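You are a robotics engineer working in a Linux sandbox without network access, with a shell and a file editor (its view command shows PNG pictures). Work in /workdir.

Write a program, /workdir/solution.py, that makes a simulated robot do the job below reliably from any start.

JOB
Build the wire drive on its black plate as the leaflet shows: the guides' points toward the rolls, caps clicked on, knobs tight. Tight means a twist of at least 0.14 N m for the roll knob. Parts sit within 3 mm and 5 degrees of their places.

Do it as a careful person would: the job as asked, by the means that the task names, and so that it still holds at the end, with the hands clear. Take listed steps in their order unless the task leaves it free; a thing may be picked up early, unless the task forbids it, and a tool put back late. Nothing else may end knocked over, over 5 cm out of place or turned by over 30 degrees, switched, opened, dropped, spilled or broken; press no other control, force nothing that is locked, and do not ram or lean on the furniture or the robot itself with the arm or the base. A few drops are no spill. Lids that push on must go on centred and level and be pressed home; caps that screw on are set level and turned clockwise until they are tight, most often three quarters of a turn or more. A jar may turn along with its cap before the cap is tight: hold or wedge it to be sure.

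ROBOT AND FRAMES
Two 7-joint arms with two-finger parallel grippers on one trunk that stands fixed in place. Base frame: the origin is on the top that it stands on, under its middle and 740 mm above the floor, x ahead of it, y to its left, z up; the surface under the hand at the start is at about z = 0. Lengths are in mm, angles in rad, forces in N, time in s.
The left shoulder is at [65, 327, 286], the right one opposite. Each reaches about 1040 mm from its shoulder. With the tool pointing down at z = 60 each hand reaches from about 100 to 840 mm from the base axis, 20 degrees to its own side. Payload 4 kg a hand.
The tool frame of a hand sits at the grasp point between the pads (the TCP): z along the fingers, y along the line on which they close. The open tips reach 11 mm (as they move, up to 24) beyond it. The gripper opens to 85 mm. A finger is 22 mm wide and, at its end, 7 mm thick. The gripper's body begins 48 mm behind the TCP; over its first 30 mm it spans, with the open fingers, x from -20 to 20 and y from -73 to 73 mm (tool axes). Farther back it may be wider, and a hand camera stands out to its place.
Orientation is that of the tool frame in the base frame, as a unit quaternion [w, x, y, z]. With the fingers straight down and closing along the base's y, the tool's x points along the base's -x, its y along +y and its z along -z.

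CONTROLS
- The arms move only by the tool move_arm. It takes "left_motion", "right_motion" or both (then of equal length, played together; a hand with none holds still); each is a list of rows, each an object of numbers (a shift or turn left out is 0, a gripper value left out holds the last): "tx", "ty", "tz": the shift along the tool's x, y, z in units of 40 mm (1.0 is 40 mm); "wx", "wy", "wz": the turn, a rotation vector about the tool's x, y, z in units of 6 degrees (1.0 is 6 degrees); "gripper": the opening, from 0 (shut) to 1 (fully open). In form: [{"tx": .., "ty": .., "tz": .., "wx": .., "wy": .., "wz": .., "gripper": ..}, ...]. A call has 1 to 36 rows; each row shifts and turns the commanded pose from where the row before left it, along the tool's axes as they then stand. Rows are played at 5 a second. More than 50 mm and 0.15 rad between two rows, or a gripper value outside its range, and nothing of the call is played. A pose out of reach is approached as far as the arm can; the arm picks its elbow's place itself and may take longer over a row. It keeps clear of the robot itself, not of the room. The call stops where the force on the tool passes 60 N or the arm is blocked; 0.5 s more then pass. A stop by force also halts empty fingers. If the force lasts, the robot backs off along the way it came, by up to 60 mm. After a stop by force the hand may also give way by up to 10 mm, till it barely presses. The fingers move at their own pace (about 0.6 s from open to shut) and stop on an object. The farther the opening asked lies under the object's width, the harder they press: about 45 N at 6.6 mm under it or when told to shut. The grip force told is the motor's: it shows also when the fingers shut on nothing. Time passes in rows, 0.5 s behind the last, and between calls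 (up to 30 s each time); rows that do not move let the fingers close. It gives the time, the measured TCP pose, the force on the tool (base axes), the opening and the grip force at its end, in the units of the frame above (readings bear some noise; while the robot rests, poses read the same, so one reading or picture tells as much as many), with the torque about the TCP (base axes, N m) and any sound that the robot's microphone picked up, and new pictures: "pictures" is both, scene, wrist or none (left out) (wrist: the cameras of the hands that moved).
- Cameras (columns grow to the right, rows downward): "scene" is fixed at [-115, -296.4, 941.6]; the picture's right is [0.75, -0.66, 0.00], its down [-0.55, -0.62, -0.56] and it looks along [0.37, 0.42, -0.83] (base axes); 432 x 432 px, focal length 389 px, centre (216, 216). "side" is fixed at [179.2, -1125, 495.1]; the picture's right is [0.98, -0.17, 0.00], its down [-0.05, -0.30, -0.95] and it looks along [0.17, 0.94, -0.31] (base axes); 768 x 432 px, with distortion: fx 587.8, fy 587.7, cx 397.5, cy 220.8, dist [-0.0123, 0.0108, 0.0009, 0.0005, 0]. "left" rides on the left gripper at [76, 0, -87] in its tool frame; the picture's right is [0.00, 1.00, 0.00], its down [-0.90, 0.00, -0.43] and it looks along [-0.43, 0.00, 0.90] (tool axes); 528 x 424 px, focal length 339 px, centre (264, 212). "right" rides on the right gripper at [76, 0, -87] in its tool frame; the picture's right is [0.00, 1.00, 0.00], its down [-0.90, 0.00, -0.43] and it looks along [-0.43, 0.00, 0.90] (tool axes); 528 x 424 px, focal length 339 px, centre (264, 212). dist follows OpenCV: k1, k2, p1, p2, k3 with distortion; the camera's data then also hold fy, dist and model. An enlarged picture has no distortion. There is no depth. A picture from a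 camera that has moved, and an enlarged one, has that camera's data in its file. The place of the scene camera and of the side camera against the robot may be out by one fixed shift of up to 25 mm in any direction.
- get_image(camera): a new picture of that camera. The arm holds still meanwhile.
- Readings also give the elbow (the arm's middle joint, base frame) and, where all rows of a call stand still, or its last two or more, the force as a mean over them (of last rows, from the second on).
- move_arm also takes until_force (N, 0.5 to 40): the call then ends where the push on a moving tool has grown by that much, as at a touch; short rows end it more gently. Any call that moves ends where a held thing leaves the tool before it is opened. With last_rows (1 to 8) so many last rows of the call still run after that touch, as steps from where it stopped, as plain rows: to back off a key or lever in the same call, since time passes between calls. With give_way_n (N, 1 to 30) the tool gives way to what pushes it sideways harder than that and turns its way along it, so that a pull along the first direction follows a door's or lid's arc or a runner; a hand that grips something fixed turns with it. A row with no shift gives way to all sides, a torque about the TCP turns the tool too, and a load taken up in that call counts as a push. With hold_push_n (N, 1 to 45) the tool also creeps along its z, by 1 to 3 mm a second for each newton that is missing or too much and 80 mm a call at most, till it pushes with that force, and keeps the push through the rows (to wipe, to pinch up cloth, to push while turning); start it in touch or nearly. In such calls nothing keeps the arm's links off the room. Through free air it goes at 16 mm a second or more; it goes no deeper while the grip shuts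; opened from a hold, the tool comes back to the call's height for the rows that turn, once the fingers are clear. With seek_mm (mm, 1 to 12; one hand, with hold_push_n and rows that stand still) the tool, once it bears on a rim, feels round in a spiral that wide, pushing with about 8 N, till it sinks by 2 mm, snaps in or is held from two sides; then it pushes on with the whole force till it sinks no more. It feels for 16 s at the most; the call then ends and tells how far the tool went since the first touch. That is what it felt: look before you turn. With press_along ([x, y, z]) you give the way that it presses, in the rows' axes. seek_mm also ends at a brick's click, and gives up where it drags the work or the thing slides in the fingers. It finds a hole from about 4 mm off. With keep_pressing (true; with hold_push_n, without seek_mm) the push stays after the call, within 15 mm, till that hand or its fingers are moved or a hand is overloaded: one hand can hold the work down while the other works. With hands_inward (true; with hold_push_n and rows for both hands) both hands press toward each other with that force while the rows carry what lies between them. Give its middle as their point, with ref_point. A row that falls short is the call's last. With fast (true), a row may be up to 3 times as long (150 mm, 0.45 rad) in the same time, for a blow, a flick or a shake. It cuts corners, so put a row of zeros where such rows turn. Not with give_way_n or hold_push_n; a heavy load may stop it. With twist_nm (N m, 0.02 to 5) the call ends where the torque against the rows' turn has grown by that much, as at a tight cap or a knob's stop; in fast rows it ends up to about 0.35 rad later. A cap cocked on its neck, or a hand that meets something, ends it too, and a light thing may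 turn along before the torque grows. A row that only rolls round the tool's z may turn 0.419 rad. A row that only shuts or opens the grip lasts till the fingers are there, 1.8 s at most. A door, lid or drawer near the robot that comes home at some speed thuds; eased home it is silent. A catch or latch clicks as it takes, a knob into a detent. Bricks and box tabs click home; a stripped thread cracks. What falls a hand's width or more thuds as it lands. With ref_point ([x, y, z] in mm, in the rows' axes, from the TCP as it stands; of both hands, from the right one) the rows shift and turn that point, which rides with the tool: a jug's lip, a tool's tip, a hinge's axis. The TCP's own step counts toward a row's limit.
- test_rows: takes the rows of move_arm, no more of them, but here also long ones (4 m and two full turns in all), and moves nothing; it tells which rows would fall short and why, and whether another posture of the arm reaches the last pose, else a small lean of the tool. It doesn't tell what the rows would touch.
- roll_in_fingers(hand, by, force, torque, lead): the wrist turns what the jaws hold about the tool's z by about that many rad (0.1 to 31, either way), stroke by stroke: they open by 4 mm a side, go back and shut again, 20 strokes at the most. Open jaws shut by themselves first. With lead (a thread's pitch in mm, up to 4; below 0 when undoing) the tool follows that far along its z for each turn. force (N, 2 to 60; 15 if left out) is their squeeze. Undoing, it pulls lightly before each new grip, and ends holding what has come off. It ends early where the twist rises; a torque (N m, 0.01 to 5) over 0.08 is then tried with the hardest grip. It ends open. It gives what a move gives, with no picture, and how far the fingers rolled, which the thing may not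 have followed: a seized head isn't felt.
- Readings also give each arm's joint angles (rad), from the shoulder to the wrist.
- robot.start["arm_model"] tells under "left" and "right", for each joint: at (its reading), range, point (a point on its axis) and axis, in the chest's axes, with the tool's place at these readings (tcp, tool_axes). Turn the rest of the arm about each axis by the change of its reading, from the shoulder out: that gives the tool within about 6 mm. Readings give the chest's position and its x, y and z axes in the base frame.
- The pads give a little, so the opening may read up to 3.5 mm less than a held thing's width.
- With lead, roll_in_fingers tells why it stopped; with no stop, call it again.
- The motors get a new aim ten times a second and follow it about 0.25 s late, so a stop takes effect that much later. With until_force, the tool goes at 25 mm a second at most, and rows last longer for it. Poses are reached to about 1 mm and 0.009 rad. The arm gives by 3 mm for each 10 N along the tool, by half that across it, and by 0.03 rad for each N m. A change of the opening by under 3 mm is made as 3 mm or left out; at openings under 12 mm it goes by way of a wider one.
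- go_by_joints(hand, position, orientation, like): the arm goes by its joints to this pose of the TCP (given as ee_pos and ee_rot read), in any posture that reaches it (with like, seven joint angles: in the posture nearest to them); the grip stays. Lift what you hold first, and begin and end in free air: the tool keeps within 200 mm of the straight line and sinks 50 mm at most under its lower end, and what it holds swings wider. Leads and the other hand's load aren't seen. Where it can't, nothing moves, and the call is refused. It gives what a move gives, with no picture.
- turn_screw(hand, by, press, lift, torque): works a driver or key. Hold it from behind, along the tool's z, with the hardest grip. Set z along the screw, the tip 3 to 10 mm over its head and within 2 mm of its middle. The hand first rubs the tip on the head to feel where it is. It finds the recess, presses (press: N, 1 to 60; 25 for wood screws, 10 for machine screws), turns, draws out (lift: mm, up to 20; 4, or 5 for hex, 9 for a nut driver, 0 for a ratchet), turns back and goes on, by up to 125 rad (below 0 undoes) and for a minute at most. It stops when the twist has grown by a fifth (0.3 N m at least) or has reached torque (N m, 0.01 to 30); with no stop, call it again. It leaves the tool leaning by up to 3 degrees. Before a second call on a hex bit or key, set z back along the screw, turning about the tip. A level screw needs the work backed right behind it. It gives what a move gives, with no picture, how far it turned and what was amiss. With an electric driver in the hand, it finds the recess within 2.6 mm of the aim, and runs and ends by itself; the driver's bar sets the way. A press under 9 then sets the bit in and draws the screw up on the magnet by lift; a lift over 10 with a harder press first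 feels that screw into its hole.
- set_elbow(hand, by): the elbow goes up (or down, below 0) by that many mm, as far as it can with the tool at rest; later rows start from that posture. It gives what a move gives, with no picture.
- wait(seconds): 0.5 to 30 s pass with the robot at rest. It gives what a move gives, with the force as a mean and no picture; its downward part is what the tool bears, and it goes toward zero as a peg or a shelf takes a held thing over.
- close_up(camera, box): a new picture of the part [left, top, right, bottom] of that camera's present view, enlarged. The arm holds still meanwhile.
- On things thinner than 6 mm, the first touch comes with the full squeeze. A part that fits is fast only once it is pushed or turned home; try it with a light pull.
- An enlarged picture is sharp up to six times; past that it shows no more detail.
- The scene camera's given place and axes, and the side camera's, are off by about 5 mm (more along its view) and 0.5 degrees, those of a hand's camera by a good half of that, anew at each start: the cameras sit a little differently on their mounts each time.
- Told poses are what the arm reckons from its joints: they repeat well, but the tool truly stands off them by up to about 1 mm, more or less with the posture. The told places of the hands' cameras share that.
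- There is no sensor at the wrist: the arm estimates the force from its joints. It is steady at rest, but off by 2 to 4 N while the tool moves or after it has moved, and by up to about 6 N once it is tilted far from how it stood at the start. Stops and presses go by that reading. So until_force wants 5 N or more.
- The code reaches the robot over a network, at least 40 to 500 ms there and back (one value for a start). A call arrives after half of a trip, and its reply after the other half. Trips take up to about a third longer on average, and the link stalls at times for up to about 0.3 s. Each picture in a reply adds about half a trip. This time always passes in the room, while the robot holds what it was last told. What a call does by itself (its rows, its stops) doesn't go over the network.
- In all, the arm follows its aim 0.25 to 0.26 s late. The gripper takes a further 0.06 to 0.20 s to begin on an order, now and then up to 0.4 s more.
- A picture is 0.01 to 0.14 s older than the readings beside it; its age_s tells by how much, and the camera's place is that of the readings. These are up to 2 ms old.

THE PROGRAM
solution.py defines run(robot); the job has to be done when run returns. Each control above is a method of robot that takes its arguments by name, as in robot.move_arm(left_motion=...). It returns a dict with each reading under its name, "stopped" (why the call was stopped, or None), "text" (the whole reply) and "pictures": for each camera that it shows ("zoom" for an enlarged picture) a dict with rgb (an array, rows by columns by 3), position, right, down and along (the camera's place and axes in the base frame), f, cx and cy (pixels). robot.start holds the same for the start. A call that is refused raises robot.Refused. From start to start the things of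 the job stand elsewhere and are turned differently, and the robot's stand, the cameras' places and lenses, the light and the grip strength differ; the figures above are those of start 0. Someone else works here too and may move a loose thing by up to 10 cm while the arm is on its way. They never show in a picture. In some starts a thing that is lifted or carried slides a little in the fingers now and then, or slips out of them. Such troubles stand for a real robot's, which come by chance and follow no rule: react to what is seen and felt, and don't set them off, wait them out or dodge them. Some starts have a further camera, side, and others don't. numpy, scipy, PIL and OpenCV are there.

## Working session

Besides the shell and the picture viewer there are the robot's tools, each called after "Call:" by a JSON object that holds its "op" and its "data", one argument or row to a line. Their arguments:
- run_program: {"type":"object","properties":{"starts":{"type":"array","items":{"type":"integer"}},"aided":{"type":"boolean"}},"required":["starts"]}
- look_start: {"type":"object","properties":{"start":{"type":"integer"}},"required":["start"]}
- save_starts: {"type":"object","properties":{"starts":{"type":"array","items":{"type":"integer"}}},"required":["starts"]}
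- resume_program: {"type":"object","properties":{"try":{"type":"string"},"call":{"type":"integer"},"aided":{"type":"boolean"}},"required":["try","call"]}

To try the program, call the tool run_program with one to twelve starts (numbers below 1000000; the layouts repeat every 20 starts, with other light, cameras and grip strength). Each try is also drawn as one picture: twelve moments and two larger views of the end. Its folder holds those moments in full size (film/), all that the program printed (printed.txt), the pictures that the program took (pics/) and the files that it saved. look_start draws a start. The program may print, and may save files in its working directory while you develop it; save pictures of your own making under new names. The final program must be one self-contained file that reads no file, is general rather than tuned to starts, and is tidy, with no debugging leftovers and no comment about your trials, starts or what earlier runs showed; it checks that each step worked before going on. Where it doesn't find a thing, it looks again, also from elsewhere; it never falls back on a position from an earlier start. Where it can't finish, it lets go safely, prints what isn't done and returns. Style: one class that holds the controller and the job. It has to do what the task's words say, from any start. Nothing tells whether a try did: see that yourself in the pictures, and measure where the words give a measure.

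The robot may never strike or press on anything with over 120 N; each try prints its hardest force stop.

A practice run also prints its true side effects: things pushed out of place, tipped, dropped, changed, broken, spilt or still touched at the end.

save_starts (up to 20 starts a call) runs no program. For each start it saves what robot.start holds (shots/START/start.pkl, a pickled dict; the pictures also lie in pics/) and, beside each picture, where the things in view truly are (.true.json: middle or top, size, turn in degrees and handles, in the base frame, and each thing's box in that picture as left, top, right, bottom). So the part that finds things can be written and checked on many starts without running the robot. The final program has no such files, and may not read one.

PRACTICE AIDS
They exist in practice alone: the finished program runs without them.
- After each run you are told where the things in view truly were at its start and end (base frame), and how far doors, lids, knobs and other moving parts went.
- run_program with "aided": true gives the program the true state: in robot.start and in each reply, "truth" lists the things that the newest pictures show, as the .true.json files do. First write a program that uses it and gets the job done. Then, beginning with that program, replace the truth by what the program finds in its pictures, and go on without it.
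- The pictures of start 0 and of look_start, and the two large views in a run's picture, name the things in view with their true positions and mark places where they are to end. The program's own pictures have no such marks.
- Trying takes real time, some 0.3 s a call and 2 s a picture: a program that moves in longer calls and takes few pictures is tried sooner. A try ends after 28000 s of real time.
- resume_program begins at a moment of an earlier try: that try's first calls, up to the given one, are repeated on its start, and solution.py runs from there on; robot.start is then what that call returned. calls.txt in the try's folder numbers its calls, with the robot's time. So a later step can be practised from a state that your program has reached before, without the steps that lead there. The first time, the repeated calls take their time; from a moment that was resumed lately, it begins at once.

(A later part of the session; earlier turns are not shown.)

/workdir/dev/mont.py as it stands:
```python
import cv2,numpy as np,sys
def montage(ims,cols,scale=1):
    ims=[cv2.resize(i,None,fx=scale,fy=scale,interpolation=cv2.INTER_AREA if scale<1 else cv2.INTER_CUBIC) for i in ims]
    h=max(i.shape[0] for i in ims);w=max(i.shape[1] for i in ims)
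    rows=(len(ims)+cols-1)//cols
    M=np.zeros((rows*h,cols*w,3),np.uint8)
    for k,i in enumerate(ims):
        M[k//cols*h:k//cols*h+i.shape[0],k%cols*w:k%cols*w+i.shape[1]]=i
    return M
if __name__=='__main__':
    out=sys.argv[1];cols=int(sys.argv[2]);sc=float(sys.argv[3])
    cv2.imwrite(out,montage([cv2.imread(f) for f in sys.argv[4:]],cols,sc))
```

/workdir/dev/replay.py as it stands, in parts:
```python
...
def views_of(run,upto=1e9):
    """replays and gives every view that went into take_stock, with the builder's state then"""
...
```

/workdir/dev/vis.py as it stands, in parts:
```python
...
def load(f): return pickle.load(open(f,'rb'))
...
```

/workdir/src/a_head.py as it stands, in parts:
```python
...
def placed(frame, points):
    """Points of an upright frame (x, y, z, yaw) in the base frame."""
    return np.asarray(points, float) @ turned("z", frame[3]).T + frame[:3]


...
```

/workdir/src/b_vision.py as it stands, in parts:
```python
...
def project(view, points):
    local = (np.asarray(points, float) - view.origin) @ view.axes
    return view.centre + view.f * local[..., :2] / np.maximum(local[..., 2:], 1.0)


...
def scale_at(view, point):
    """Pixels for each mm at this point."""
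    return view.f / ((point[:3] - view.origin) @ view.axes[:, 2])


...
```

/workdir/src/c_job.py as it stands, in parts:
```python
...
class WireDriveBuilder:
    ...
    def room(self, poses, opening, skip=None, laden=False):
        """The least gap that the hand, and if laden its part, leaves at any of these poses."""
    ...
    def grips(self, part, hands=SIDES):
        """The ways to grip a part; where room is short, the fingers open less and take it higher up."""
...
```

Call:
{"op": "run_program", "data": {
  "starts": [17,18,20,21,22,23,24,26,29,35,39,34]
}}

```text
start 17: the program ran to its end; ended at 1149 s after 466 calls; force stops 0; side effects: none; picture: runs/018_start17/film.png
truly, at the start (base frame, mm): drive gear middle [143.0, 166.0, 12.0], turned 69.0 degrees; roll gear middle [409.0, 38.0, 12.0], turned -170.0 degrees; grooved feed roll middle [191.0, -187.0, 7.0], turned 166.0 degrees; roll gear middle [156.0, 326.0, 12.0], turned 62.0 degrees; grooved feed roll middle [133.0, 17.0, 7.0], turned -111.0 degrees; roll gear middle [370.0, 295.0, 12.0], turned -46.0 degrees; plain feed roll middle [157.0, -448.0, 7.0], turned 103.0 degrees; roll gear middle [345.0, 207.0, 12.0], turned 91.0 degrees; plain feed roll middle [136.0, -117.0, 7.0], turned -28.0 degrees; inlet wire guide middle [251.0, 245.0, 21.0], turned 87.0 degrees; middle wire guide middle [184.0, 92.0, 21.0], turned 69.0 degrees; outlet wire guide middle [291.0, 377.0, 21.0], turned 8.0 degrees; roll knob middle [476.0, -296.0, 14.0], turned 17.0 degrees; roll knob middle [393.0, -76.0, 14.0], turned 169.0 degrees; axle cap middle [261.0, -237.0, 8.0], turned 83.0 degrees; axle cap middle [334.0, -473.0, 8.0], turned 74.0 degrees
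truly, at the end (base frame, mm): drive gear middle [242.0, -10.0, 62.0], turned 90.0 degrees; roll gear middle [274.0, -45.0, 62.0], turned 136.0 degrees; grooved feed roll middle [274.0, 25.0, 67.0], turned 152.0 degrees; roll gear middle [315.0, -45.0, 62.0], turned 62.0 degrees; grooved feed roll middle [274.0, -45.0, 67.0], turned -111.0 degrees; roll gear middle [315.0, 25.0, 62.0], turned -76.0 degrees; plain feed roll middle [315.0, -44.0, 67.0], turned 73.0 degrees; roll gear middle [274.0, 25.0, 62.0], turned 136.0 degrees; plain feed roll middle [315.0, 25.0, 67.0], turned 3.0 degrees; inlet wire guide middle [294.0, 63.0, 71.0], turned -90.0 degrees; middle wire guide middle [294.0, -10.0, 71.0], turned -90.0 degrees; outlet wire guide middle [294.0, -83.0, 71.0], turned 90.0 degrees; roll knob middle [274.0, -45.0, 88.0], turned 18.0 degrees; roll knob middle [273.0, 25.0, 88.0], turned 171.0 degrees; axle cap middle [314.0, 25.0, 82.0], turned 83.0 degrees; axle cap middle [315.0, -45.0, 82.0], turned 134.0 degrees
Starting over with the front right gear: the fingers missed the roll gear.
calls 466 t 1149.0 cpu 34 troubles [' the fingers missed the roll gear']

start 18: the program ran to its end; ended at 1411 s after 567 calls; force stops 0; side effects: none; picture: runs/018_start18/film.png
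truly, at the start (base frame, mm): drive gear middle [334.0, 112.0, 12.0], turned -137.0 degrees; roll gear middle [396.0, 357.0, 12.0], turned -160.0 degrees; grooved feed roll middle [487.0, -150.0, 7.0], turned 38.0 degrees; roll gear middle [127.0, 85.0, 12.0], turned 0.0 degrees; grooved feed roll middle [154.0, -268.0, 7.0], turned -141.0 degrees; roll gear middle [284.0, 225.0, 12.0], turned -175.0 degrees; plain feed roll middle [199.0, -111.0, 7.0], turned -174.0 degrees; roll gear middle [137.0, 224.0, 12.0], turned 122.0 degrees; plain feed roll middle [397.0, -486.0, 7.0], turned 51.0 degrees; inlet wire guide middle [450.0, 54.0, 21.0], turned -95.0 degrees; middle wire guide middle [483.0, 143.0, 21.0], turned 173.0 degrees; outlet wire guide middle [493.0, -80.0, 21.0], turned 118.0 degrees; roll knob middle [352.0, -297.0, 14.0], turned -113.0 degrees; roll knob middle [148.0, -402.0, 14.0], turned -23.0 degrees; axle cap middle [174.0, -181.0, 8.0], turned -60.0 degrees; axle cap middle [423.0, -334.0, 8.0], turned 96.0 degrees
truly, at the end (base frame, mm): drive gear middle [342.0, -110.0, 62.0], turned -88.0 degrees; roll gear middle [415.0, -75.0, 62.0], turned 168.0 degrees; grooved feed roll middle [374.0, -144.0, 67.0], turned 48.0 degrees; roll gear middle [373.0, -75.0, 62.0], turned 30.0 degrees; grooved feed roll middle [373.0, -75.0, 67.0], turned -125.0 degrees; roll gear middle [374.0, -145.0, 62.0], turned 154.0 degrees; plain feed roll middle [415.0, -144.0, 67.0], turned -144.0 degrees; roll gear middle [415.0, -145.0, 62.0], turned 62.0 degrees; plain feed roll middle [415.0, -75.0, 67.0], turned 51.0 degrees; inlet wire guide middle [394.0, -37.0, 71.0], turned -90.0 degrees; middle wire guide middle [394.0, -110.0, 71.0], turned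 -90.0 degrees; outlet wire guide middle [394.0, -183.0, 71.0], turned 90.0 degrees; roll knob middle [374.0, -75.0, 88.0], turned -111.0 degrees; roll knob middle [374.0, -145.0, 88.0], turned -6.0 degrees; axle cap middle [342.0, -110.0, 82.0], turned -30.0 degrees; axle cap middle [415.0, -145.0, 82.0], turned 97.0 degrees
Starting over with the drive gear: the drive gear slipped out of the fingers.
Starting over with the front left gear: the roll gear doesn't go in.
Starting over with the back left gear: the fingers missed the roll gear.
Starting over with the middle guide: the middle guide slipped out of the fingers.
Starting over with the outlet guide: the fingers missed the outlet guide.
Starting over with the outlet guide: the fingers missed the outlet guide.
Starting over with the outlet guide: the fingers missed the outlet guide.
Starting over with the outlet guide: the fingers missed the outlet guide.
calls 567 t 1410.5 cpu 44 troubles [' the drive gear slipped out of the fingers', " the roll gear doesn't go in", ' the fingers missed the roll gear', ' the middle guide slipped out of the fingers', ' the middle guide slipped out of the fingers', ' the fingers missed the outlet guide', ' the fingers missed the outlet guide', ' the fingers missed the outlet guide']

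start 20: the program ran to its end; ended at 436 s after 232 calls; force stops 0; side effects: none; picture: runs/018_start20/film.png
truly, at the start (base frame, mm): drive gear middle [203.0, 44.0, 12.0], turned 70.0 degrees; roll gear middle [382.0, 409.0, 12.0], turned -43.0 degrees; grooved feed roll middle [422.0, -119.0, 7.0], turned 32.0 degrees; roll gear middle [280.0, 545.0, 12.0], turned 132.0 degrees; grooved feed roll middle [114.0, -76.0, 7.0], turned -138.0 degrees; roll gear middle [153.0, 138.0, 12.0], turned 49.0 degrees; plain feed roll middle [552.0, -204.0, 7.0], turned 137.0 degrees; roll gear middle [456.0, 219.0, 12.0], turned 84.0 degrees; plain feed roll middle [139.0, -216.0, 7.0], turned 78.0 degrees; inlet wire guide middle [276.0, 319.0, 21.0], turned 89.0 degrees; middle wire guide middle [555.0, 386.0, 21.0], turned 71.0 degrees; outlet wire guide middle [229.0, 142.0, 21.0], turned -172.0 degrees; roll knob middle [290.0, -129.0, 14.0], turned -48.0 degrees; roll knob middle [410.0, -314.0, 14.0], turned 60.0 degrees; axle cap middle [353.0, -86.0, 8.0], turned -173.0 degrees; axle cap middle [189.0, -41.0, 8.0], turned -24.0 degrees
truly, at the end (base frame, mm): drive gear middle [342.0, 90.0, 62.0], turned 90.0 degrees; roll gear middle [374.0, 125.0, 62.0], turned -55.0 degrees; grooved feed roll middle [422.0, -119.0, 7.0], turned 32.0 degrees; roll gear middle [255.0, 637.0, 12.0], turned 137.0 degrees; grooved feed roll middle [114.0, -76.0, 7.0], turned -138.0 degrees; roll gear middle [415.0, 125.0, 62.0], turned 94.0 degrees; plain feed roll middle [552.0, -204.0, 7.0], turned 137.0 degrees; roll gear middle [373.0, 55.0, 62.0], turned 114.0 degrees; plain feed roll middle [139.0, -216.0, 7.0], turned 78.0 degrees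; inlet wire guide middle [276.0, 319.0, 21.0], turned 89.0 degrees; middle wire guide middle [555.0, 386.0, 21.0], turned 71.0 degrees; outlet wire guide middle [229.0, 142.0, 21.0], turned -172.0 degrees; roll knob middle [290.0, -129.0, 14.0], turned -48.0 degrees; roll knob middle [410.0, -314.0, 14.0], turned 60.0 degrees; axle cap middle [353.0, -86.0, 8.0], turned -173.0 degrees; axle cap middle [189.0, -41.0, 8.0], turned -24.0 degrees
Starting over with the front left gear: the roll gear slipped out of the fingers.
Starting over with the back left gear: the fingers missed the roll gear.
Starting over with the back right gear: the roll gear isn't where it was seen.
Starting over with the back right gear: the roll gear isn't where it was seen.
No roll gear is to be seen within reach.
Not fitted: back right gear, left plain roll, right plain roll, left grooved roll, right grooved roll, inlet guide, middle guide, outlet guide, left cap, right cap, drive gear's cap, left knob, right knob
calls 232 t 435.7 cpu 29 troubles [' the roll gear slipped out of the fingers', ' the fingers missed the roll gear', " the roll gear isn't where it was seen", " the roll gear isn't where it was seen"]

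start 21: the program ran to its end; ended at 1167 s after 440 calls; force stops 0; side effects: none; picture: runs/018_start21/film.png
truly, at the start (base frame, mm): drive gear middle [375.0, 172.0, 12.0], turned -26.0 degrees; roll gear middle [156.0, 290.0, 12.0], turned 38.0 degrees; grooved feed roll middle [198.0, -281.0, 7.0], turned -40.0 degrees; roll gear middle [577.0, 263.0, 12.0], turned -74.0 degrees; grooved feed roll middle [460.0, -233.0, 7.0], turned -88.0 degrees; roll gear middle [468.0, 144.0, 12.0], turned -50.0 degrees; plain feed roll middle [510.0, -411.0, 7.0], turned -88.0 degrees; roll gear middle [165.0, -40.0, 12.0], turned -22.0 degrees; plain feed roll middle [394.0, -241.0, 7.0], turned -178.0 degrees; inlet wire guide middle [220.0, 402.0, 21.0], turned 166.0 degrees; middle wire guide middle [376.0, 397.0, 21.0], turned 77.0 degrees; outlet wire guide middle [267.0, 315.0, 21.0], turned 142.0 degrees; roll knob middle [264.0, 112.0, 14.0], turned 26.0 degrees; roll knob middle [461.0, 71.0, 14.0], turned 100.0 degrees; axle cap middle [303.0, -244.0, 8.0], turned -55.0 degrees; axle cap middle [301.0, -189.0, 8.0], turned -151.0 degrees
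truly, at the end (base frame, mm): drive gear middle [342.0, -10.0, 62.0], turned 0.0 degrees; roll gear middle [414.0, -45.0, 62.0], turned 32.0 degrees; grooved feed roll middle [374.0, -45.0, 67.0], turned 35.0 degrees; roll gear middle [415.0, 25.0, 62.0], turned -120.0 degrees; grooved feed roll middle [374.0, 25.0, 67.0], turned -88.0 degrees; roll gear middle [373.0, -45.0, 62.0], turned -82.0 degrees; plain feed roll middle [414.0, -44.0, 67.0], turned -93.0 degrees; roll gear middle [374.0, 25.0, 62.0], turned 7.0 degrees; plain feed roll middle [415.0, 26.0, 67.0], turned 178.0 degrees; inlet wire guide middle [394.0, 63.0, 71.0], turned -90.0 degrees; middle wire guide middle [394.0, -10.0, 71.0], turned 90.0 degrees; outlet wire guide middle [394.0, -83.0, 71.0], turned 90.0 degrees; roll knob middle [373.0, 25.0, 88.0], turned 26.0 degrees; roll knob middle [373.0, -45.0, 88.0], turned 101.0 degrees; axle cap middle [342.0, -10.0, 82.0], turned -55.0 degrees; axle cap middle [414.0, -45.0, 82.0], turned -91.0 degrees
calls 440 t 1166.6 cpu 30 troubles []

start 22: the program ran to its end; ended at 1139 s after 414 calls; force stops 0; side effects: none; picture: runs/018_start22/film.png
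truly, at the start (base frame, mm): drive gear middle [502.0, 17.0, 12.0], turned -125.0 degrees; roll gear middle [166.0, -52.0, 12.0], turned 129.0 degrees; grooved feed roll middle [284.0, -251.0, 7.0], turned -17.0 degrees; roll gear middle [360.0, 258.0, 12.0], turned 102.0 degrees; grooved feed roll middle [204.0, -322.0, 7.0], turned 21.0 degrees; roll gear middle [330.0, 162.0, 12.0], turned -95.0 degrees; plain feed roll middle [514.0, -134.0, 7.0], turned -179.0 degrees; roll gear middle [510.0, 110.0, 12.0], turned 133.0 degrees; plain feed roll middle [515.0, -389.0, 7.0], turned -53.0 degrees; inlet wire guide middle [562.0, 312.0, 21.0], turned -78.0 degrees; middle wire guide middle [430.0, 93.0, 21.0], turned -171.0 degrees; outlet wire guide middle [282.0, -13.0, 21.0], turned -154.0 degrees; roll knob middle [253.0, -74.0, 14.0], turned -142.0 degrees; roll knob middle [268.0, -318.0, 14.0], turned 89.0 degrees; axle cap middle [220.0, -174.0, 8.0], turned -23.0 degrees; axle cap middle [249.0, -388.0, 8.0], turned 108.0 degrees
truly, at the end (base frame, mm): drive gear middle [342.0, -110.0, 62.0], turned -90.0 degrees; roll gear middle [374.0, -145.0, 62.0], turned 98.0 degrees; grooved feed roll middle [374.0, -75.0, 67.0], turned -17.0 degrees; roll gear middle [415.0, -75.0, 62.0], turned 88.0 degrees; grooved feed roll middle [374.0, -145.0, 67.0], turned 126.0 degrees; roll gear middle [374.0, -75.0, 62.0], turned -65.0 degrees; plain feed roll middle [415.0, -145.0, 67.0], turned -178.0 degrees; roll gear middle [415.0, -145.0, 62.0], turned 133.0 degrees; plain feed roll middle [415.0, -75.0, 67.0], turned 36.0 degrees; inlet wire guide middle [394.0, -37.0, 71.0], turned -90.0 degrees; middle wire guide middle [394.0, -110.0, 71.0], turned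 91.0 degrees; outlet wire guide middle [394.0, -183.0, 71.0], turned 90.0 degrees; roll knob middle [374.0, -75.0, 88.0], turned -138.0 degrees; roll knob middle [374.0, -145.0, 88.0], turned 91.0 degrees; axle cap middle [415.0, -145.0, 82.0], turned 51.0 degrees; axle cap middle [342.0, -110.0, 82.0], turned 93.0 degrees
calls 414 t 1139.2 cpu 31 troubles []

start 23: the program ran to its end; ended at 1145 s after 454 calls; force stops 0; side effects: none; picture: runs/018_start23/film.png
truly, at the start (base frame, mm): drive gear middle [282.0, 386.0, 12.0], turned -28.0 degrees; roll gear middle [127.0, 84.0, 12.0], turned -65.0 degrees; grooved feed roll middle [187.0, -85.0, 7.0], turned 138.0 degrees; roll gear middle [282.0, 293.0, 12.0], turned 175.0 degrees; grooved feed roll middle [305.0, -238.0, 7.0], turned -121.0 degrees; roll gear middle [400.0, 399.0, 12.0], turned 40.0 degrees; plain feed roll middle [396.0, -207.0, 7.0], turned 164.0 degrees; roll gear middle [289.0, 528.0, 12.0], turned 120.0 degrees; plain feed roll middle [292.0, -72.0, 7.0], turned -167.0 degrees; inlet wire guide middle [168.0, 235.0, 21.0], turned -52.0 degrees; middle wire guide middle [471.0, 511.0, 21.0], turned 92.0 degrees; outlet wire guide middle [571.0, 435.0, 21.0], turned -35.0 degrees; roll knob middle [546.0, -245.0, 14.0], turned -124.0 degrees; roll knob middle [141.0, -160.0, 14.0], turned 86.0 degrees; axle cap middle [399.0, -43.0, 8.0], turned 24.0 degrees; axle cap middle [302.0, -172.0, 8.0], turned 129.0 degrees
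truly, at the end (base frame, mm): drive gear middle [292.0, 90.0, 62.0], turned 0.0 degrees; roll gear middle [364.0, 125.0, 62.0], turned -63.0 degrees; grooved feed roll middle [323.0, 125.0, 67.0], turned 177.0 degrees; roll gear middle [364.0, 55.0, 62.0], turned 164.0 degrees; grooved feed roll middle [323.0, 55.0, 67.0], turned -133.0 degrees; roll gear middle [323.0, 125.0, 62.0], turned 22.0 degrees; plain feed roll middle [364.0, 124.0, 67.0], turned 162.0 degrees; roll gear middle [323.0, 55.0, 62.0], turned 120.0 degrees; plain feed roll middle [364.0, 55.0, 67.0], turned 177.0 degrees; inlet wire guide middle [344.0, 163.0, 71.0], turned -91.0 degrees; middle wire guide middle [344.0, 90.0, 71.0], turned 90.0 degrees; outlet wire guide middle [344.0, 17.0, 71.0], turned 90.0 degrees; roll knob middle [323.0, 125.0, 88.0], turned -124.0 degrees; roll knob middle [323.0, 55.0, 88.0], turned 132.0 degrees; axle cap middle [364.0, 125.0, 82.0], turned 23.0 degrees; axle cap middle [292.0, 90.0, 82.0], turned 127.0 degrees
Starting over with the back right gear: the roll gear slipped out of the fingers.
Starting over with the left cap: the cap sits askew in the fingers.
calls 454 t 1144.9 cpu 33 troubles [' the roll gear slipped out of the fingers', ' the cap sits askew in the fingers', ' the cap sits askew in the fingers']

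start 24: the program ran to its end; ended at 1084 s after 433 calls; force stops 0; side effects: none; picture: runs/018_start24/film.png
truly, at the start (base frame, mm): drive gear middle [310.0, 277.0, 12.0], turned -169.0 degrees; roll gear middle [257.0, -164.0, 12.0], turned 165.0 degrees; grooved feed roll middle [207.0, -246.0, 7.0], turned -31.0 degrees; roll gear middle [266.0, 109.0, 12.0], turned -73.0 degrees; grooved feed roll middle [409.0, -163.0, 7.0], turned -16.0 degrees; roll gear middle [249.0, 42.0, 12.0], turned 160.0 degrees; plain feed roll middle [514.0, -339.0, 7.0], turned -150.0 degrees; roll gear middle [154.0, 302.0, 12.0], turned 78.0 degrees; plain feed roll middle [392.0, -308.0, 7.0], turned -176.0 degrees; inlet wire guide middle [327.0, 142.0, 21.0], turned 60.0 degrees; middle wire guide middle [392.0, 130.0, 21.0], turned 32.0 degrees; outlet wire guide middle [466.0, 33.0, 21.0], turned 96.0 degrees; roll knob middle [276.0, -241.0, 14.0], turned -45.0 degrees; roll knob middle [494.0, -66.0, 14.0], turned -138.0 degrees; axle cap middle [258.0, -344.0, 8.0], turned -97.0 degrees; axle cap middle [449.0, -249.0, 8.0], turned -158.0 degrees
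truly, at the end (base frame, mm): drive gear middle [342.0, -9.0, 62.0], turned 180.0 degrees; roll gear middle [414.0, 25.0, 62.0], turned -165.0 degrees; grooved feed roll middle [374.0, -44.0, 67.0], turned 0.0 degrees; roll gear middle [374.0, -44.0, 62.0], turned -102.0 degrees; grooved feed roll middle [373.0, 26.0, 67.0], turned 58.0 degrees; roll gear middle [373.0, 25.0, 62.0], turned -123.0 degrees; plain feed roll middle [414.0, -46.0, 67.0], turned -150.0 degrees; roll gear middle [414.0, -45.0, 62.0], turned 63.0 degrees; plain feed roll middle [414.0, 25.0, 67.0], turned -176.0 degrees; inlet wire guide middle [394.0, 63.0, 71.0], turned -90.0 degrees; middle wire guide middle [394.0, -10.0, 71.0], turned -90.0 degrees; outlet wire guide middle [394.0, -83.0, 71.0], turned 89.0 degrees; roll knob middle [374.0, -45.0, 88.0], turned -42.0 degrees; roll knob middle [373.0, 25.0, 88.0], turned -119.0 degrees; axle cap middle [342.0, -10.0, 82.0], turned -52.0 degrees; axle cap middle [415.0, -45.0, 82.0], turned -159.0 degrees
Starting over with the back right gear: the roll gear isn't where it was seen.
calls 432 t 1083.5 cpu 32 troubles [" the roll gear isn't where it was seen"]

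start 26: the program ran to its end; ended at 1047 s after 441 calls; force stops 0; side effects: none; picture: runs/018_start26/film.png
truly, at the start (base frame, mm): drive gear middle [287.0, 296.0, 12.0], turned 134.0 degrees; roll gear middle [142.0, 373.0, 12.0], turned 104.0 degrees; grooved feed roll middle [294.0, -361.0, 7.0], turned -108.0 degrees; roll gear middle [110.0, 58.0, 12.0], turned 19.0 degrees; grooved feed roll middle [182.0, -135.0, 7.0], turned -106.0 degrees; roll gear middle [259.0, 402.0, 12.0], turned 52.0 degrees; plain feed roll middle [136.0, -39.0, 7.0], turned 94.0 degrees; roll gear middle [410.0, 197.0, 12.0], turned -98.0 degrees; plain feed roll middle [223.0, 34.0, 7.0], turned 82.0 degrees; inlet wire guide middle [487.0, 337.0, 21.0], turned 79.0 degrees; middle wire guide middle [319.0, 187.0, 21.0], turned -52.0 degrees; outlet wire guide middle [516.0, 425.0, 21.0], turned -48.0 degrees; roll knob middle [436.0, 137.0, 14.0], turned 50.0 degrees; roll knob middle [363.0, -160.0, 14.0], turned 110.0 degrees; axle cap middle [224.0, -254.0, 8.0], turned -100.0 degrees; axle cap middle [374.0, -239.0, 8.0], turned -97.0 degrees
truly, at the end (base frame, mm): drive gear middle [292.0, 40.0, 62.0], turned -180.0 degrees; roll gear middle [364.0, 5.0, 62.0], turned 105.0 degrees; grooved feed roll middle [323.0, 6.0, 67.0], turned -63.0 degrees; roll gear middle [323.0, 75.0, 62.0], turned 19.0 degrees; grooved feed roll middle [323.0, 75.0, 67.0], turned -61.0 degrees; roll gear middle [365.0, 75.0, 62.0], turned -8.0 degrees; plain feed roll middle [364.0, 5.0, 67.0], turned 94.0 degrees; roll gear middle [323.0, 5.0, 62.0], turned -68.0 degrees; plain feed roll middle [365.0, 75.0, 67.0], turned 81.0 degrees; inlet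 wire guide middle [344.0, 113.0, 71.0], turned -90.0 degrees; middle wire guide middle [344.0, 40.0, 71.0], turned 90.0 degrees; outlet wire guide middle [344.0, -33.0, 71.0], turned 90.0 degrees; roll knob middle [323.0, 5.0, 88.0], turned 53.0 degrees; roll knob middle [323.0, 75.0, 88.0], turned 113.0 degrees; axle cap middle [364.0, 75.0, 82.0], turned -55.0 degrees; axle cap middle [364.0, 5.0, 82.0], turned -82.0 degrees
calls 441 t 1046.7 cpu 32 troubles []

start 29: the program ran to its end; ended at 739 s after 374 calls; force stops 0; side effects: none; picture: runs/018_start29/film.png
truly, at the start (base frame, mm): drive gear middle [298.0, 284.0, 12.0], turned 66.0 degrees; roll gear middle [266.0, -218.0, 12.0], turned 151.0 degrees; grooved feed roll middle [292.0, -300.0, 7.0], turned -98.0 degrees; roll gear middle [227.0, 255.0, 12.0], turned 4.0 degrees; grooved feed roll middle [516.0, -34.0, 7.0], turned 113.0 degrees; roll gear middle [621.0, 302.0, 12.0], turned -140.0 degrees; plain feed roll middle [232.0, -47.0, 7.0], turned -147.0 degrees; roll gear middle [275.0, 76.0, 12.0], turned 38.0 degrees; plain feed roll middle [513.0, -384.0, 7.0], turned -77.0 degrees; inlet wire guide middle [211.0, 110.0, 21.0], turned 122.0 degrees; middle wire guide middle [466.0, 342.0, 21.0], turned -174.0 degrees; outlet wire guide middle [147.0, 345.0, 21.0], turned -90.0 degrees; roll knob middle [379.0, -223.0, 14.0], turned -165.0 degrees; roll knob middle [313.0, -137.0, 14.0], turned 55.0 degrees; axle cap middle [206.0, -386.0, 8.0], turned 129.0 degrees; axle cap middle [455.0, -245.0, 8.0], turned -106.0 degrees
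truly, at the end (base frame, mm): drive gear middle [342.0, -10.0, 62.0], turned 90.0 degrees; roll gear middle [414.0, 26.0, 62.0], turned -173.0 degrees; grooved feed roll middle [373.0, -45.0, 67.0], turned -101.0 degrees; roll gear middle [373.0, 25.0, 62.0], turned -7.0 degrees; grooved feed roll middle [374.0, 25.0, 67.0], turned 158.0 degrees; roll gear middle [414.0, -45.0, 62.0], turned -154.0 degrees; plain feed roll middle [414.0, 26.0, 67.0], turned -162.0 degrees; roll gear middle [373.0, -45.0, 62.0], turned 23.0 degrees; plain feed roll middle [414.0, -45.0, 67.0], turned -2.0 degrees; inlet wire guide middle [394.0, 63.0, 71.0], turned -90.0 degrees; middle wire guide middle [394.0, -10.0, 71.0], turned -91.0 degrees; outlet wire guide middle [147.0, 345.0, 21.0], turned -90.0 degrees; roll knob middle [379.0, -223.0, 14.0], turned -165.0 degrees; roll knob middle [313.0, -137.0, 14.0], turned 55.0 degrees; axle cap middle [206.0, -386.0, 8.0], turned 129.0 degrees; axle cap middle [455.0, -245.0, 8.0], turned -106.0 degrees
Starting over with the front left gear: the roll gear slipped out of the fingers.
Starting over with the right grooved roll: the grooved roll slipped out of the fingers.
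Starting over with the outlet guide: the right hand has no room round the outlet guide.
No outlet guide is to be seen within reach.
Not fitted: outlet guide, left cap, right cap, drive gear's cap, left knob, right knob
calls 374 t 738.7 cpu 28 troubles [' the roll gear slipped out of the fingers', ' the grooved roll slipped out of the fingers', ' the right hand has no room round the outlet guide']

start 35: the program ran to its end; ended at 1221 s after 515 calls; force stops 0; side effects: none; picture: runs/018_start35/film.png
truly, at the start (base frame, mm): drive gear middle [559.0, 266.0, 12.0], turned 29.0 degrees; roll gear middle [251.0, 96.0, 12.0], turned -49.0 degrees; grooved feed roll middle [261.0, -215.0, 7.0], turned -36.0 degrees; roll gear middle [437.0, 423.0, 12.0], turned -89.0 degrees; grooved feed roll middle [189.0, -299.0, 7.0], turned -97.0 degrees; roll gear middle [220.0, 427.0, 12.0], turned 53.0 degrees; plain feed roll middle [187.0, -61.0, 7.0], turned -17.0 degrees; roll gear middle [232.0, 16.0, 12.0], turned 163.0 degrees; plain feed roll middle [377.0, -213.0, 7.0], turned -40.0 degrees; inlet wire guide middle [381.0, 171.0, 21.0], turned 58.0 degrees; middle wire guide middle [307.0, 160.0, 21.0], turned 114.0 degrees; outlet wire guide middle [337.0, 238.0, 21.0], turned 161.0 degrees; roll knob middle [197.0, -196.0, 14.0], turned -162.0 degrees; roll knob middle [482.0, -265.0, 14.0], turned -99.0 degrees; axle cap middle [213.0, -425.0, 8.0], turned -34.0 degrees; axle cap middle [352.0, -355.0, 8.0], turned -37.0 degrees
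truly, at the end (base frame, mm): drive gear middle [342.0, -10.0, 62.0], turned 0.0 degrees; roll gear middle [373.0, -45.0, 62.0], turned 28.0 degrees; grooved feed roll middle [374.0, 26.0, 67.0], turned -6.0 degrees; roll gear middle [415.0, 25.0, 62.0], turned -45.0 degrees; grooved feed roll middle [373.0, -45.0, 67.0], turned -84.0 degrees; roll gear middle [415.0, -45.0, 62.0], turned -2.0 degrees; plain feed roll middle [414.0, -46.0, 67.0], turned -17.0 degrees; roll gear middle [374.0, 25.0, 62.0], turned 163.0 degrees; plain feed roll middle [415.0, 26.0, 67.0], turned -42.0 degrees; inlet wire guide middle [394.0, 63.0, 71.0], turned -90.0 degrees; middle wire guide middle [394.0, -10.0, 71.0], turned -90.0 degrees; outlet wire guide middle [394.0, -83.0, 71.0], turned 90.0 degrees; roll knob middle [373.0, 25.0, 88.0], turned -161.0 degrees; roll knob middle [373.0, -45.0, 88.0], turned -51.0 degrees; axle cap middle [342.0, -10.0, 82.0], turned -48.0 degrees; axle cap middle [414.0, -45.0, 82.0], turned -38.0 degrees
Starting over with the drive gear: the fingers missed the drive gear.
Starting over with the back right gear: the roll gear slipped out of the fingers.
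Starting over with the left plain roll: the plain roll slipped out of the fingers.
Starting over with the inlet guide: the inlet guide doesn't go in.
calls 515 t 1220.9 cpu 35 troubles [' the fingers missed the drive gear', ' the roll gear slipped out of the fingers', ' the plain roll slipped out of the fingers', " the inlet guide doesn't go in"]

start 39: the program ran to its end; ended at 1307 s after 448 calls; force stops 0; side effects: none; picture: runs/018_start39/film.png
truly, at the start (base frame, mm): drive gear middle [376.0, 247.0, 12.0], turned -107.0 degrees; roll gear middle [221.0, 244.0, 12.0], turned -43.0 degrees; grooved feed roll middle [155.0, -129.0, 7.0], turned -33.0 degrees; roll gear middle [253.0, 80.0, 12.0], turned -80.0 degrees; grooved feed roll middle [242.0, -539.0, 7.0], turned 40.0 degrees; roll gear middle [338.0, 63.0, 12.0], turned 85.0 degrees; plain feed roll middle [224.0, -323.0, 7.0], turned 118.0 degrees; roll gear middle [124.0, 89.0, 12.0], turned 40.0 degrees; plain feed roll middle [81.0, -82.0, 7.0], turned 124.0 degrees; inlet wire guide middle [133.0, 11.0, 21.0], turned -5.0 degrees; middle wire guide middle [270.0, 129.0, 21.0], turned 5.0 degrees; outlet wire guide middle [99.0, 188.0, 21.0], turned 80.0 degrees; roll knob middle [153.0, -387.0, 14.0], turned -43.0 degrees; roll knob middle [478.0, -416.0, 14.0], turned -38.0 degrees; axle cap middle [104.0, -204.0, 8.0], turned 25.0 degrees; axle cap middle [302.0, -409.0, 8.0], turned -2.0 degrees
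truly, at the end (base frame, mm): drive gear middle [242.0, -110.0, 62.0], turned -91.0 degrees; roll gear middle [315.0, -145.0, 62.0], turned -43.0 degrees; grooved feed roll middle [274.0, -75.0, 67.0], turned -19.0 degrees; roll gear middle [274.0, -75.0, 62.0], turned -81.0 degrees; grooved feed roll middle [273.0, -145.0, 67.0], turned 70.0 degrees; roll gear middle [273.0, -145.0, 62.0], turned 122.0 degrees; plain feed roll middle [315.0, -146.0, 67.0], turned 118.0 degrees; roll gear middle [314.0, -75.0, 62.0], turned 41.0 degrees; plain feed roll middle [314.0, -74.0, 67.0], turned 169.0 degrees; inlet wire guide middle [294.0, -37.0, 71.0], turned -90.0 degrees; middle wire guide middle [294.0, -110.0, 71.0], turned 90.0 degrees; outlet wire guide middle [294.0, -183.0, 71.0], turned 90.0 degrees; roll knob middle [273.0, -145.0, 88.0], turned -41.0 degrees; roll knob middle [273.0, -75.0, 88.0], turned -20.0 degrees; axle cap middle [314.0, -145.0, 82.0], turned 10.0 degrees; axle cap middle [242.0, -110.0, 82.0], turned 42.0 degrees
Starting over with the front right gear: the roll gear slipped out of the fingers.
Starting over with the left grooved roll: the grooved roll slipped out of the fingers.
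calls 448 t 1306.9 cpu 33 troubles [' the roll gear slipped out of the fingers', ' the grooved roll slipped out of the fingers']

start 34: the program ran to its end; ended at 1321 s after 500 calls; force stops 0; side effects: none; picture: runs/018_start34/film.png
truly, at the start (base frame, mm): drive gear middle [342.0, 186.0, 12.0], turned 32.0 degrees; roll gear middle [242.0, 59.0, 12.0], turned -133.0 degrees; grooved feed roll middle [116.0, -230.0, 7.0], turned 51.0 degrees; roll gear middle [107.0, 7.0, 12.0], turned 72.0 degrees; grooved feed roll middle [147.0, -146.0, 7.0], turned 112.0 degrees; roll gear middle [206.0, 245.0, 12.0], turned 98.0 degrees; plain feed roll middle [355.0, -400.0, 7.0], turned 62.0 degrees; roll gear middle [338.0, 94.0, 12.0], turned 164.0 degrees; plain feed roll middle [283.0, -370.0, 7.0], turned 151.0 degrees; inlet wire guide middle [374.0, 324.0, 21.0], turned 131.0 degrees; outlet wire guide middle [255.0, 160.0, 21.0], turned 84.0 degrees; roll knob middle [252.0, -254.0, 14.0], turned -129.0 degrees; roll knob middle [183.0, -236.0, 14.0], turned 28.0 degrees; axle cap middle [469.0, -401.0, 8.0], turned 134.0 degrees; axle cap middle [302.0, -254.0, 8.0], turned -179.0 degrees; axle cap middle [305.0, -500.0, 8.0], turned 157.0 degrees
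truly, at the end (base frame, mm): drive gear middle [242.0, -110.0, 62.0], turned 0.0 degrees; roll gear middle [274.0, -145.0, 62.0], turned -164.0 degrees; grooved feed roll middle [274.0, -146.0, 67.0], turned 51.0 degrees; roll gear middle [314.0, -145.0, 62.0], turned 70.0 degrees; grooved feed roll middle [274.0, -74.0, 67.0], turned 172.0 degrees; roll gear middle [314.0, -75.0, 62.0], turned 98.0 degrees; plain feed roll middle [314.0, -75.0, 67.0], turned 150.0 degrees; roll gear middle [274.0, -75.0, 62.0], turned -120.0 degrees; plain feed roll middle [314.0, -145.0, 67.0], turned -180.0 degrees; inlet wire guide middle [294.0, -37.0, 71.0], turned -90.0 degrees; middle wire guide middle [294.0, -110.0, 71.0], turned 90.0 degrees; outlet wire guide middle [294.0, -183.0, 71.0], turned 90.0 degrees; roll knob middle [274.0, -145.0, 88.0], turned -126.0 degrees; roll knob middle [274.0, -75.0, 88.0], turned 16.0 degrees; axle cap middle [315.0, -75.0, 82.0], turned -165.0 degrees; axle cap middle [315.0, -145.0, 82.0], turned -179.0 degrees
Starting over with the inlet guide: the inlet guide slipped out of the fingers.
Starting over with the left cap: the fingers missed the cap.
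calls 500 t 1321.0 cpu 39 troubles [' the inlet guide slipped out of the fingers', ' the inlet guide slipped out of the fingers', ' the fingers missed the cap']
```

```bash
cd /workdir; awk '/INSTALL front left/,/INSTALL front right/' runs/018_start18/log.txt | awk '/PUSH_HOME/,/PUT_DOWN/' | cut -c1-230 | head -24; echo; awk '/INSTALL outlet/,/FIT outlet/' runs/018_start18/log.txt | cut -c1-230 | head -60
```

```text
  95  178.6     PUSH_HOME P(373.0,-75.4,86.6,y-165.0,l0.2) front left gear
  96  181.0       > move r 3  [372.0 -75.1 130.5] F [-0.8 0.3 0.9] w 21.1 j 0.8 0.4 0.2 1.9 -0.1 0.8 -0.3 
  97  182.4       > move r 3  [373.2 -75.4 125.3] F [0.0 -0.5 0.7] w 21.1 j 0.8 0.5 0.1 1.9 -0.1 0.8 -0.3 
  98  186.0       > move r 36 {'until_force': 5} [373.1 -75.3 113.1] F [-0.1 -0.3 1.9] w 21.1 j 0.8 0.5 0.2 1.9 -0.1 0.7 -0.3 {'stopped': 'stopped in row 14 (right hand): the force on the tool changed by as mu'}
  99  190.6       > move r 4 {'hold_push_n': 8, 'seek_mm': 2.5} [374.2 -74.6 89.0] F [0.2 1.4 1.6] w 21.1 j 0.8 0.5 0.1 2.0 -0.1 0.7 -0.3 {'stopped': 'stopped in row 4 (right hand): it sank and bears again, or is held fro', 'the r
  99  190.6         TEXT [t: 190.6 the right tool went since the first touch: [1.3, 0.8, -24.3] stopped in row 4 (right hand): it sank and bears again, or is held from two sides; the commanded pose is now the measured one]
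 100  193.0       > move r 8 {'hold_push_n': 12} [374.2 -74.6 89.0] F [-2.3 -0.8 12.6] w 21.1 j 0.8 0.5 0.1 2.0 -0.1 0.7 -0.3 
 100  193.0       = False
 101  194.6     > move r 4  [373.5 -75.8 143.9] F [0.1 0.4 -0.6] w 21.1 j 0.8 0.4 0.2 1.9 -0.1 0.8 -0.3 
 101  194.6     !! the roll gear doesn't go in
 101  194.6   RECOVER
 102  195.9     > move r 3  [373.1 -76.0 164.7] F [0.4 1.5 -0.9] w 21.1 j 0.8 0.4 0.1 1.9 -0.1 0.9 -0.3 
 102  195.9     PUT_DOWN
 121  219.6     PUSH_HOME P(373.0,-75.5,86.6,y-165.0,l-0.2) front left gear
 122  222.1       > move r 3  [373.3 -75.9 130.8] F [-0.5 1.1 -1.4] w 21.1 j 0.8 0.4 0.1 1.9 -0.1 0.8 -0.4 
 123  223.5       > move r 3  [373.1 -74.9 125.3] F [0.0 0.9 -0.7] w 21.1 j 0.7 0.5 0.1 1.9 -0.1 0.8 -0.3 
 124  231.3       > move r 36 {'until_force': 5} [373.3 -75.2 86.9] F [0.3 2.1 0.4] w 21.1 j 0.7 0.5 0.1 2.0 -0.1 0.6 -0.3 {'stopped': 'stopped in row 35 (right hand): the force on the tool changed by as mu'}
 125  233.7       > move r 8 {'hold_push_n': 12} [373.3 -75.1 86.9] F [-1.9 0.0 9.6] w 21.1 j 0.7 0.5 0.1 2.0 -0.1 0.6 -0.3 
 125  233.7       = True
 126  235.4     > move r 1  [373.3 -75.2 86.8] F [-0.6 0.7 0.4] w 28.8 j 0.7 0.5 0.1 2.0 -0.1 0.6 -0.3 
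 127  236.9     > move r 4  [372.9 -75.9 144.1] F [0.7 1.2 0.3] w 28.8 j 0.8 0.4 0.1 1.9 -0.1 0.8 -0.4 
 127  236.9     CONFIRM front left gear
 128  236.9       > get_image
 129  236.9       > close_up

 381  719.8 INSTALL outlet guide
 381  719.8   PICK outlet guide G(17.8,<outlet guide [494.2 -82.1]>,right,P(494.2,-82.1,50.9,y-120.0,l0.0),16,26)
 382  722.8     > move r 1  [393.9 -110.1 159.0] F [-1.0 2.0 -0.3] w 26.0 j 0.7 0.4 0.1 1.9 -0.1 0.9 1.1 
 382  722.8     TRAVEL P(494.2,-82.1,120.9,y-120.0,l0.0)
 383  725.0       > move r 7  [494.2 -81.8 120.4] F [0.2 -0.2 1.0] w 26.0 j 0.7 0.6 0.3 1.6 -0.2 0.9 0.7 
 383  725.0     INSPECT <outlet guide [494.2 -82.1]>
 384  725.0       > get_image
 385  725.0       > close_up
 385  725.0       fit_edges outlet guide [494.11 -81.07  -0.08 117.8    0.     0.  ] d [-0.05 -0.12 -0.08 -2.2   0.    0.  ] share 0.93
 385  725.0       = True
 385  725.0     TRAVEL P(494.1,-81.1,120.9,y-152.2,l0.0)
 386  728.6       > move r 7  [494.2 -81.0 121.4] F [-0.4 0.5 1.1] w 26.0 j 0.8 0.7 0.4 1.6 -0.3 1.0 0.2 
 386  728.6     FORGET <outlet guide [494.1 -81.1]>
 387  730.2     > move r 4  [494.1 -80.6 80.9] F [0.6 0.7 0.9] w 26.0 j 0.8 0.7 0.4 1.6 -0.3 0.8 0.2 
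 388  732.7     > move r 3 {'until_force': 12} [496.6 -79.2 54.7] F [0.0 0.9 -0.2] w 25.7 j 0.8 0.8 0.4 1.6 -0.4 0.8 0.3 {'stopped': 'stopped in row 3 (right hand): the force on the tool changed by as muc'}
 389  734.1     > move r 1  [496.6 -79.4 54.7] F [-0.4 -0.1 -0.6] w 28.8 j 0.8 0.8 0.4 1.6 -0.4 0.8 0.3 
 390  735.7     > move r 4  [494.3 -81.0 121.1] F [-0.9 2.3 0.5] w 28.8 j 0.8 0.7 0.4 1.6 -0.3 0.9 0.2 
 390  735.7     !! the fingers missed the outlet guide
 390  735.7   RECOVER
 391  737.2     > move r 4  [494.2 -81.2 165.0] F [-1.3 1.5 0.1] w 28.8 j 0.8 0.6 0.4 1.5 -0.3 1.1 0.2 
 391  737.2     LOOK_ROUND
 391  737.2       TRAVEL P(469.6,-96.1,229.2,y-150.0,l25.0)
 392  739.4         > move r 7  [469.4 -96.0 229.0] F [-0.3 0.8 1.8] w 28.8 j 0.9 0.2 0.4 2.0 -0.2 0.5 0.2 
 393  739.4       > get_image
 393  739.4   PICK outlet guide G(17.7,<outlet guide [494.3 -81.6]>,right,P(494.3,-81.6,50.9,y-120.0,l0.0),16,26)
 393  739.4     TRAVEL P(494.3,-81.6,120.9,y-120.0,l0.0)
 394  742.8       > move r 8  [494.8 -81.7 120.7] F [-1.4 -0.2 0.5] w 28.8 j 0.7 0.7 0.3 1.6 -0.2 0.9 0.7 
 394  742.8     INSPECT <outlet guide [494.3 -81.6]>
 395  742.8       > get_image
 396  742.8       > close_up
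 396  742.8       fit_edges outlet guide [493.94 -81.29  -0.1  117.8    0.     0.  ] d [-0.09  0.24 -0.1  -2.2   0.    0.  ] share 0.94
 396  742.8       = True
 396  742.8     TRAVEL P(493.9,-81.3,120.9,y-152.2,l0.0)
 397  746.3       > move r 7  [494.1 -81.4 121.0] F [-1.6 0.6 0.9] w 28.8 j 0.8 0.7 0.5 1.6 -0.3 1.0 0.3 
 397  746.3     FORGET <outlet guide [493.9 -81.3]>
 398  747.9     > move r 4  [494.3 -81.2 80.8] F [-0.5 1.1 -1.3] w 28.8 j 0.8 0.7 0.4 1.6 -0.4 0.9 0.3 
 399  750.1     > move r 3 {'until_force': 12} [495.4 -80.7 58.0] F [-0.4 1.9 2.4] w 28.8 j 0.8 0.8 0.4 1.6 -0.4 0.8 0.3 {'stopped': 'stopped in row 3 (right hand): the force on the tool changed by as muc'}
 400  751.1     > move r 1  [495.5 -80.9 58.0] F [-0.8 1.9 2.1] w 28.8 j 0.8 0.8 0.4 1.6 -0.4 0.8 0.3 
 401  752.6     > move r 4  [494.1 -81.5 120.5] F [-0.2 -0.1 -0.2] w 28.8 j 0.8 0.7 0.4 1.6 -0.3 0.9 0.2 
 401  752.6     !! the fingers missed the outlet guide
 401  752.6   RECOVER
 402  754.2     > move r 4  [494.0 -80.8 165.1] F [-0.8 1.6 0.4] w 28.8 j 0.8 0.6 0.4 1.6 -0.3 1.0 0.2 
 402  754.2     LOOK_ROUND
 402  754.2       TRAVEL P(469.4,-95.7,229.2,y-150.0,l25.0)
 403  756.4         > move r 7  [469.3 -95.5 228.5] F [-1.6 1.6 1.9] w 28.8 j 0.9 0.2 0.5 2.0 -0.2 0.5 0.2 
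 404  756.4       > get_image
 404  756.4   PICK outlet guide G(17.7,<outlet guide [494.4 -81.3]>,right,P(494.4,-81.3,50.9,y-120.0,l0.0),16,26)
 404  756.4     TRAVEL P(494.4,-81.3,120.9,y-120.0,l0.0)
 405  759.6       > move r 8  [494.1 -82.0 120.8] F [-0.4 2.1 -0.6] w 28.8 j 0.7 0.6 0.3 1.6 -0.2 0.9 0.7 
 405  759.6     INSPECT <outlet guide [494.4 -81.3]>
 406  759.6       > get_image
 407  759.6       > close_up
 407  759.6       fit_edges outlet guide [493.91 -81.08  -0.1  117.81   0.     0.  ] d [ 0.38  0.14 -0.1  -2.19  0.    0.  ] share 0.98
 407  759.6       = True
 407  759.6     TRAVEL P(493.9,-81.1,120.9,y-152.2,l0.0)
 408  763.3       > move r 7  [493.8 -81.3 120.9] F [-0.3 1.8 -0.3] w 28.8 j 0.8 0.7 0.5 1.6 -0.3 1.0 0.3 
 408  763.3     FORGET <outlet guide [493.9 -81.1]>
 409  764.9     > move r 4  [494.3 -80.7 80.9] F [-1.3 1.0 -0.3] w 28.8 j 0.8 0.7 0.4 1.6 -0.4 0.9 0.3 
 410  767.1     > move r 3 {'until_force': 12} [495.6 -80.5 57.8] F [0.0 1.7 2.0] w 28.8 j 0.8 0.8 0.4 1.7 -0.4 0.8 0.3 {'stopped': 'stopped in row 2 (right hand): the force on the tool changed by as muc'}
 411  768.1     > move r 1  [495.6 -80.6 57.9] F [-0.2 1.8 1.6] w 28.5 j 0.8 0.8 0.4 1.7 -0.4 0.8 0.3 
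```

```bash
cd /workdir; cat > dev/show.py <<'E'
"""show.py run n1 n2 ... : montage of the pictures of these calls"""
import sys,pickle,cv2,numpy as np; sys.path.insert(0,'/workdir/dev')
from mont import montage
R=pickle.load(open(f'/workdir/runs/{sys.argv[1]}/rec.pkl','rb')); R=[r for r in R if not isinstance(r[2],str)]
ims=[cv2.imdecode(p['rgb'],1)[...,::-1].copy() for n in sys.argv[2:] for p in R[int(n)][2]['pictures'].values()]
cv2.imwrite('/workdir/dev/m1.png',montage(ims,min(3,len(ims)),1 if len(ims)<3 else .8))
E
python3 dev/show.py 018_start18 384 385 393;  awk '/INSTALL outlet/,/FIT outlet/' runs/018_start18/log.txt | cut -c1-200 | grep 'PICK\|until\|= H\|TRAVEL P(49[34].*12' | tail -12
```

```text
 404  756.4     TRAVEL P(494.4,-81.3,120.9,y-120.0,l0.0)
 407  759.6     TRAVEL P(493.9,-81.1,120.9,y-152.2,l0.0)
 410  767.1     > move r 3 {'until_force': 12} [495.6 -80.5 57.8] F [0.0 1.7 2.0] w 28.8 j 0.8 0.8 0.4 1.7 -0.4 0.8 0.3 {'stopped': 'stopped in row 2 (right hand): the force on the tool changed by as 
 415  773.4   PICK outlet guide G(17.8,<outlet guide [494.5 -81.5]>,right,P(494.5,-81.5,50.9,y-120.0,l0.0),16,26)
 415  773.4     TRAVEL P(494.5,-81.5,120.9,y-120.0,l0.0)
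 418  776.6     TRAVEL P(494.1,-81.4,120.9,y-152.2,l0.0)
 421  783.9     > move r 3 {'until_force': 12} [494.4 -81.3 59.4] F [1.3 0.6 0.3] w 28.8 j 0.8 0.8 0.4 1.7 -0.4 0.8 0.3 {'stopped': 'stopped in row 2 (right hand): the force on the tool changed by as 
 426  790.1   PICK outlet guide G(17.4,<outlet guide [494.1 -81.6]>,right,P(494.1,-81.6,50.9,y-120.0,l0.0),16,26)
 426  790.1     TRAVEL P(494.1,-81.6,120.9,y-120.0,l0.0)
 429  793.5     TRAVEL P(494.1,-81.1,120.9,y-152.2,l0.0)
 432  800.7     > move r 3 {'until_force': 12} [495.9 -81.1 57.2] F [0.6 -0.2 9.3] w 29.1 j 0.8 0.8 0.4 1.7 -0.4 0.8 0.3 
 434  803.6     = H(outlet guide,[-3.28 -0.   55.47],l0.4,t270.0,w18.0)
```

View /workdir/dev/m1.png

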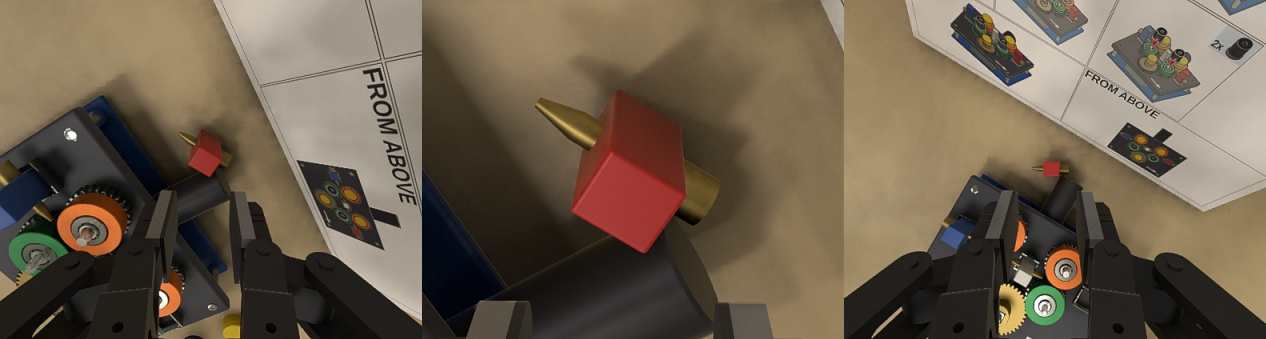

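```bash
cd /workdir; cat > /tmp/v7.py <<'E'
import sys; sys.path.insert(0,'/workdir/dev')
from replay import *
out,G=views_of('/workdir/runs/018_start18',386)
pickle.dump(out,open('/tmp/o18.pkl','wb'))
b=G['_B']; part=[p for p in b.loose if p.name=='outlet guide'][0]
for g in sorted(b.grips(part),key=lambda g:-g.merit)[:8]: print(G['_fmt'](g), b.room([g.pose],g.opening,part).round(1))
print(b.plate)
fits=[dict(vars(f['views'][0])) for f in G['_FITS'][-1:]]
pickle.dump((fits,b.plate),open('/tmp/f18.pkl','wb'))
E
python3 /tmp/v7.py; python3 - <<'E'
import os; os.chdir('/workdir')
exec(open('dev/vis.py').read())
out=load('/tmp/o18.pkl'); fits,plate=load('/tmp/f18.pkl')
def draw(v,end,k=1):
    im=cv2.resize(np.ascontiguousarray(v.rgb[...,::-1]),None,fx=k,fy=k,interpolation=cv2.INTER_CUBIC); im=np.clip(im.astype(float)*1.8,0,255).astype(np.uint8)
    for e,c in((117,(255,0,255)),(end,(0,255,0))):
      for a in np.radians(np.arange(0,360,10)):
        p=project(v,placed(plate,[15.5*np.cos(a),e,-22+15.5*np.sin(a)]))*k; cv2.circle(im,tuple(p.astype(int)),1,c,-1)
    return im
ims=[draw(SimpleNamespace(**fits[0]),122)]
for r in out:
    v=SimpleNamespace(**r['view']); u=project(v,placed(plate,[0,117,-22]))
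    if r['cal'] and (u>40).all() and (u<[480,380]).all() and not v.fingers[int(u[1]),int(u[0])] and len(ims)<6 and scale_at(v,placed(plate,[0,117,-22]))>1.2:
        x,y=(u*5).astype(int); ims.append(np.pad(draw(v,122,5),((212,212),(264,264),(0,0)))[y:y+424,x:x+528])
cv2.imwrite('dev/m1.png',montage(ims,3,.85))
E
```

```text
Traceback (most recent call last):
  File "/tmp/v7.py", line 5, in <module>
    b=G['_B']; part=[p for p in b.loose if p.name=='outlet guide'][0]
                    ~~~~~~~~~~~~~~~~~~~~~~~~~~~~~~~~~~~~~~~~~~~~~~^^^
IndexError: list index out of range
Traceback (most recent call last):
  File "<stdin>", line 3, in <module>
  File "<string>", line 8, in load
FileNotFoundError: [Errno 2] No such file or directory: '/tmp/f18.pkl'
```

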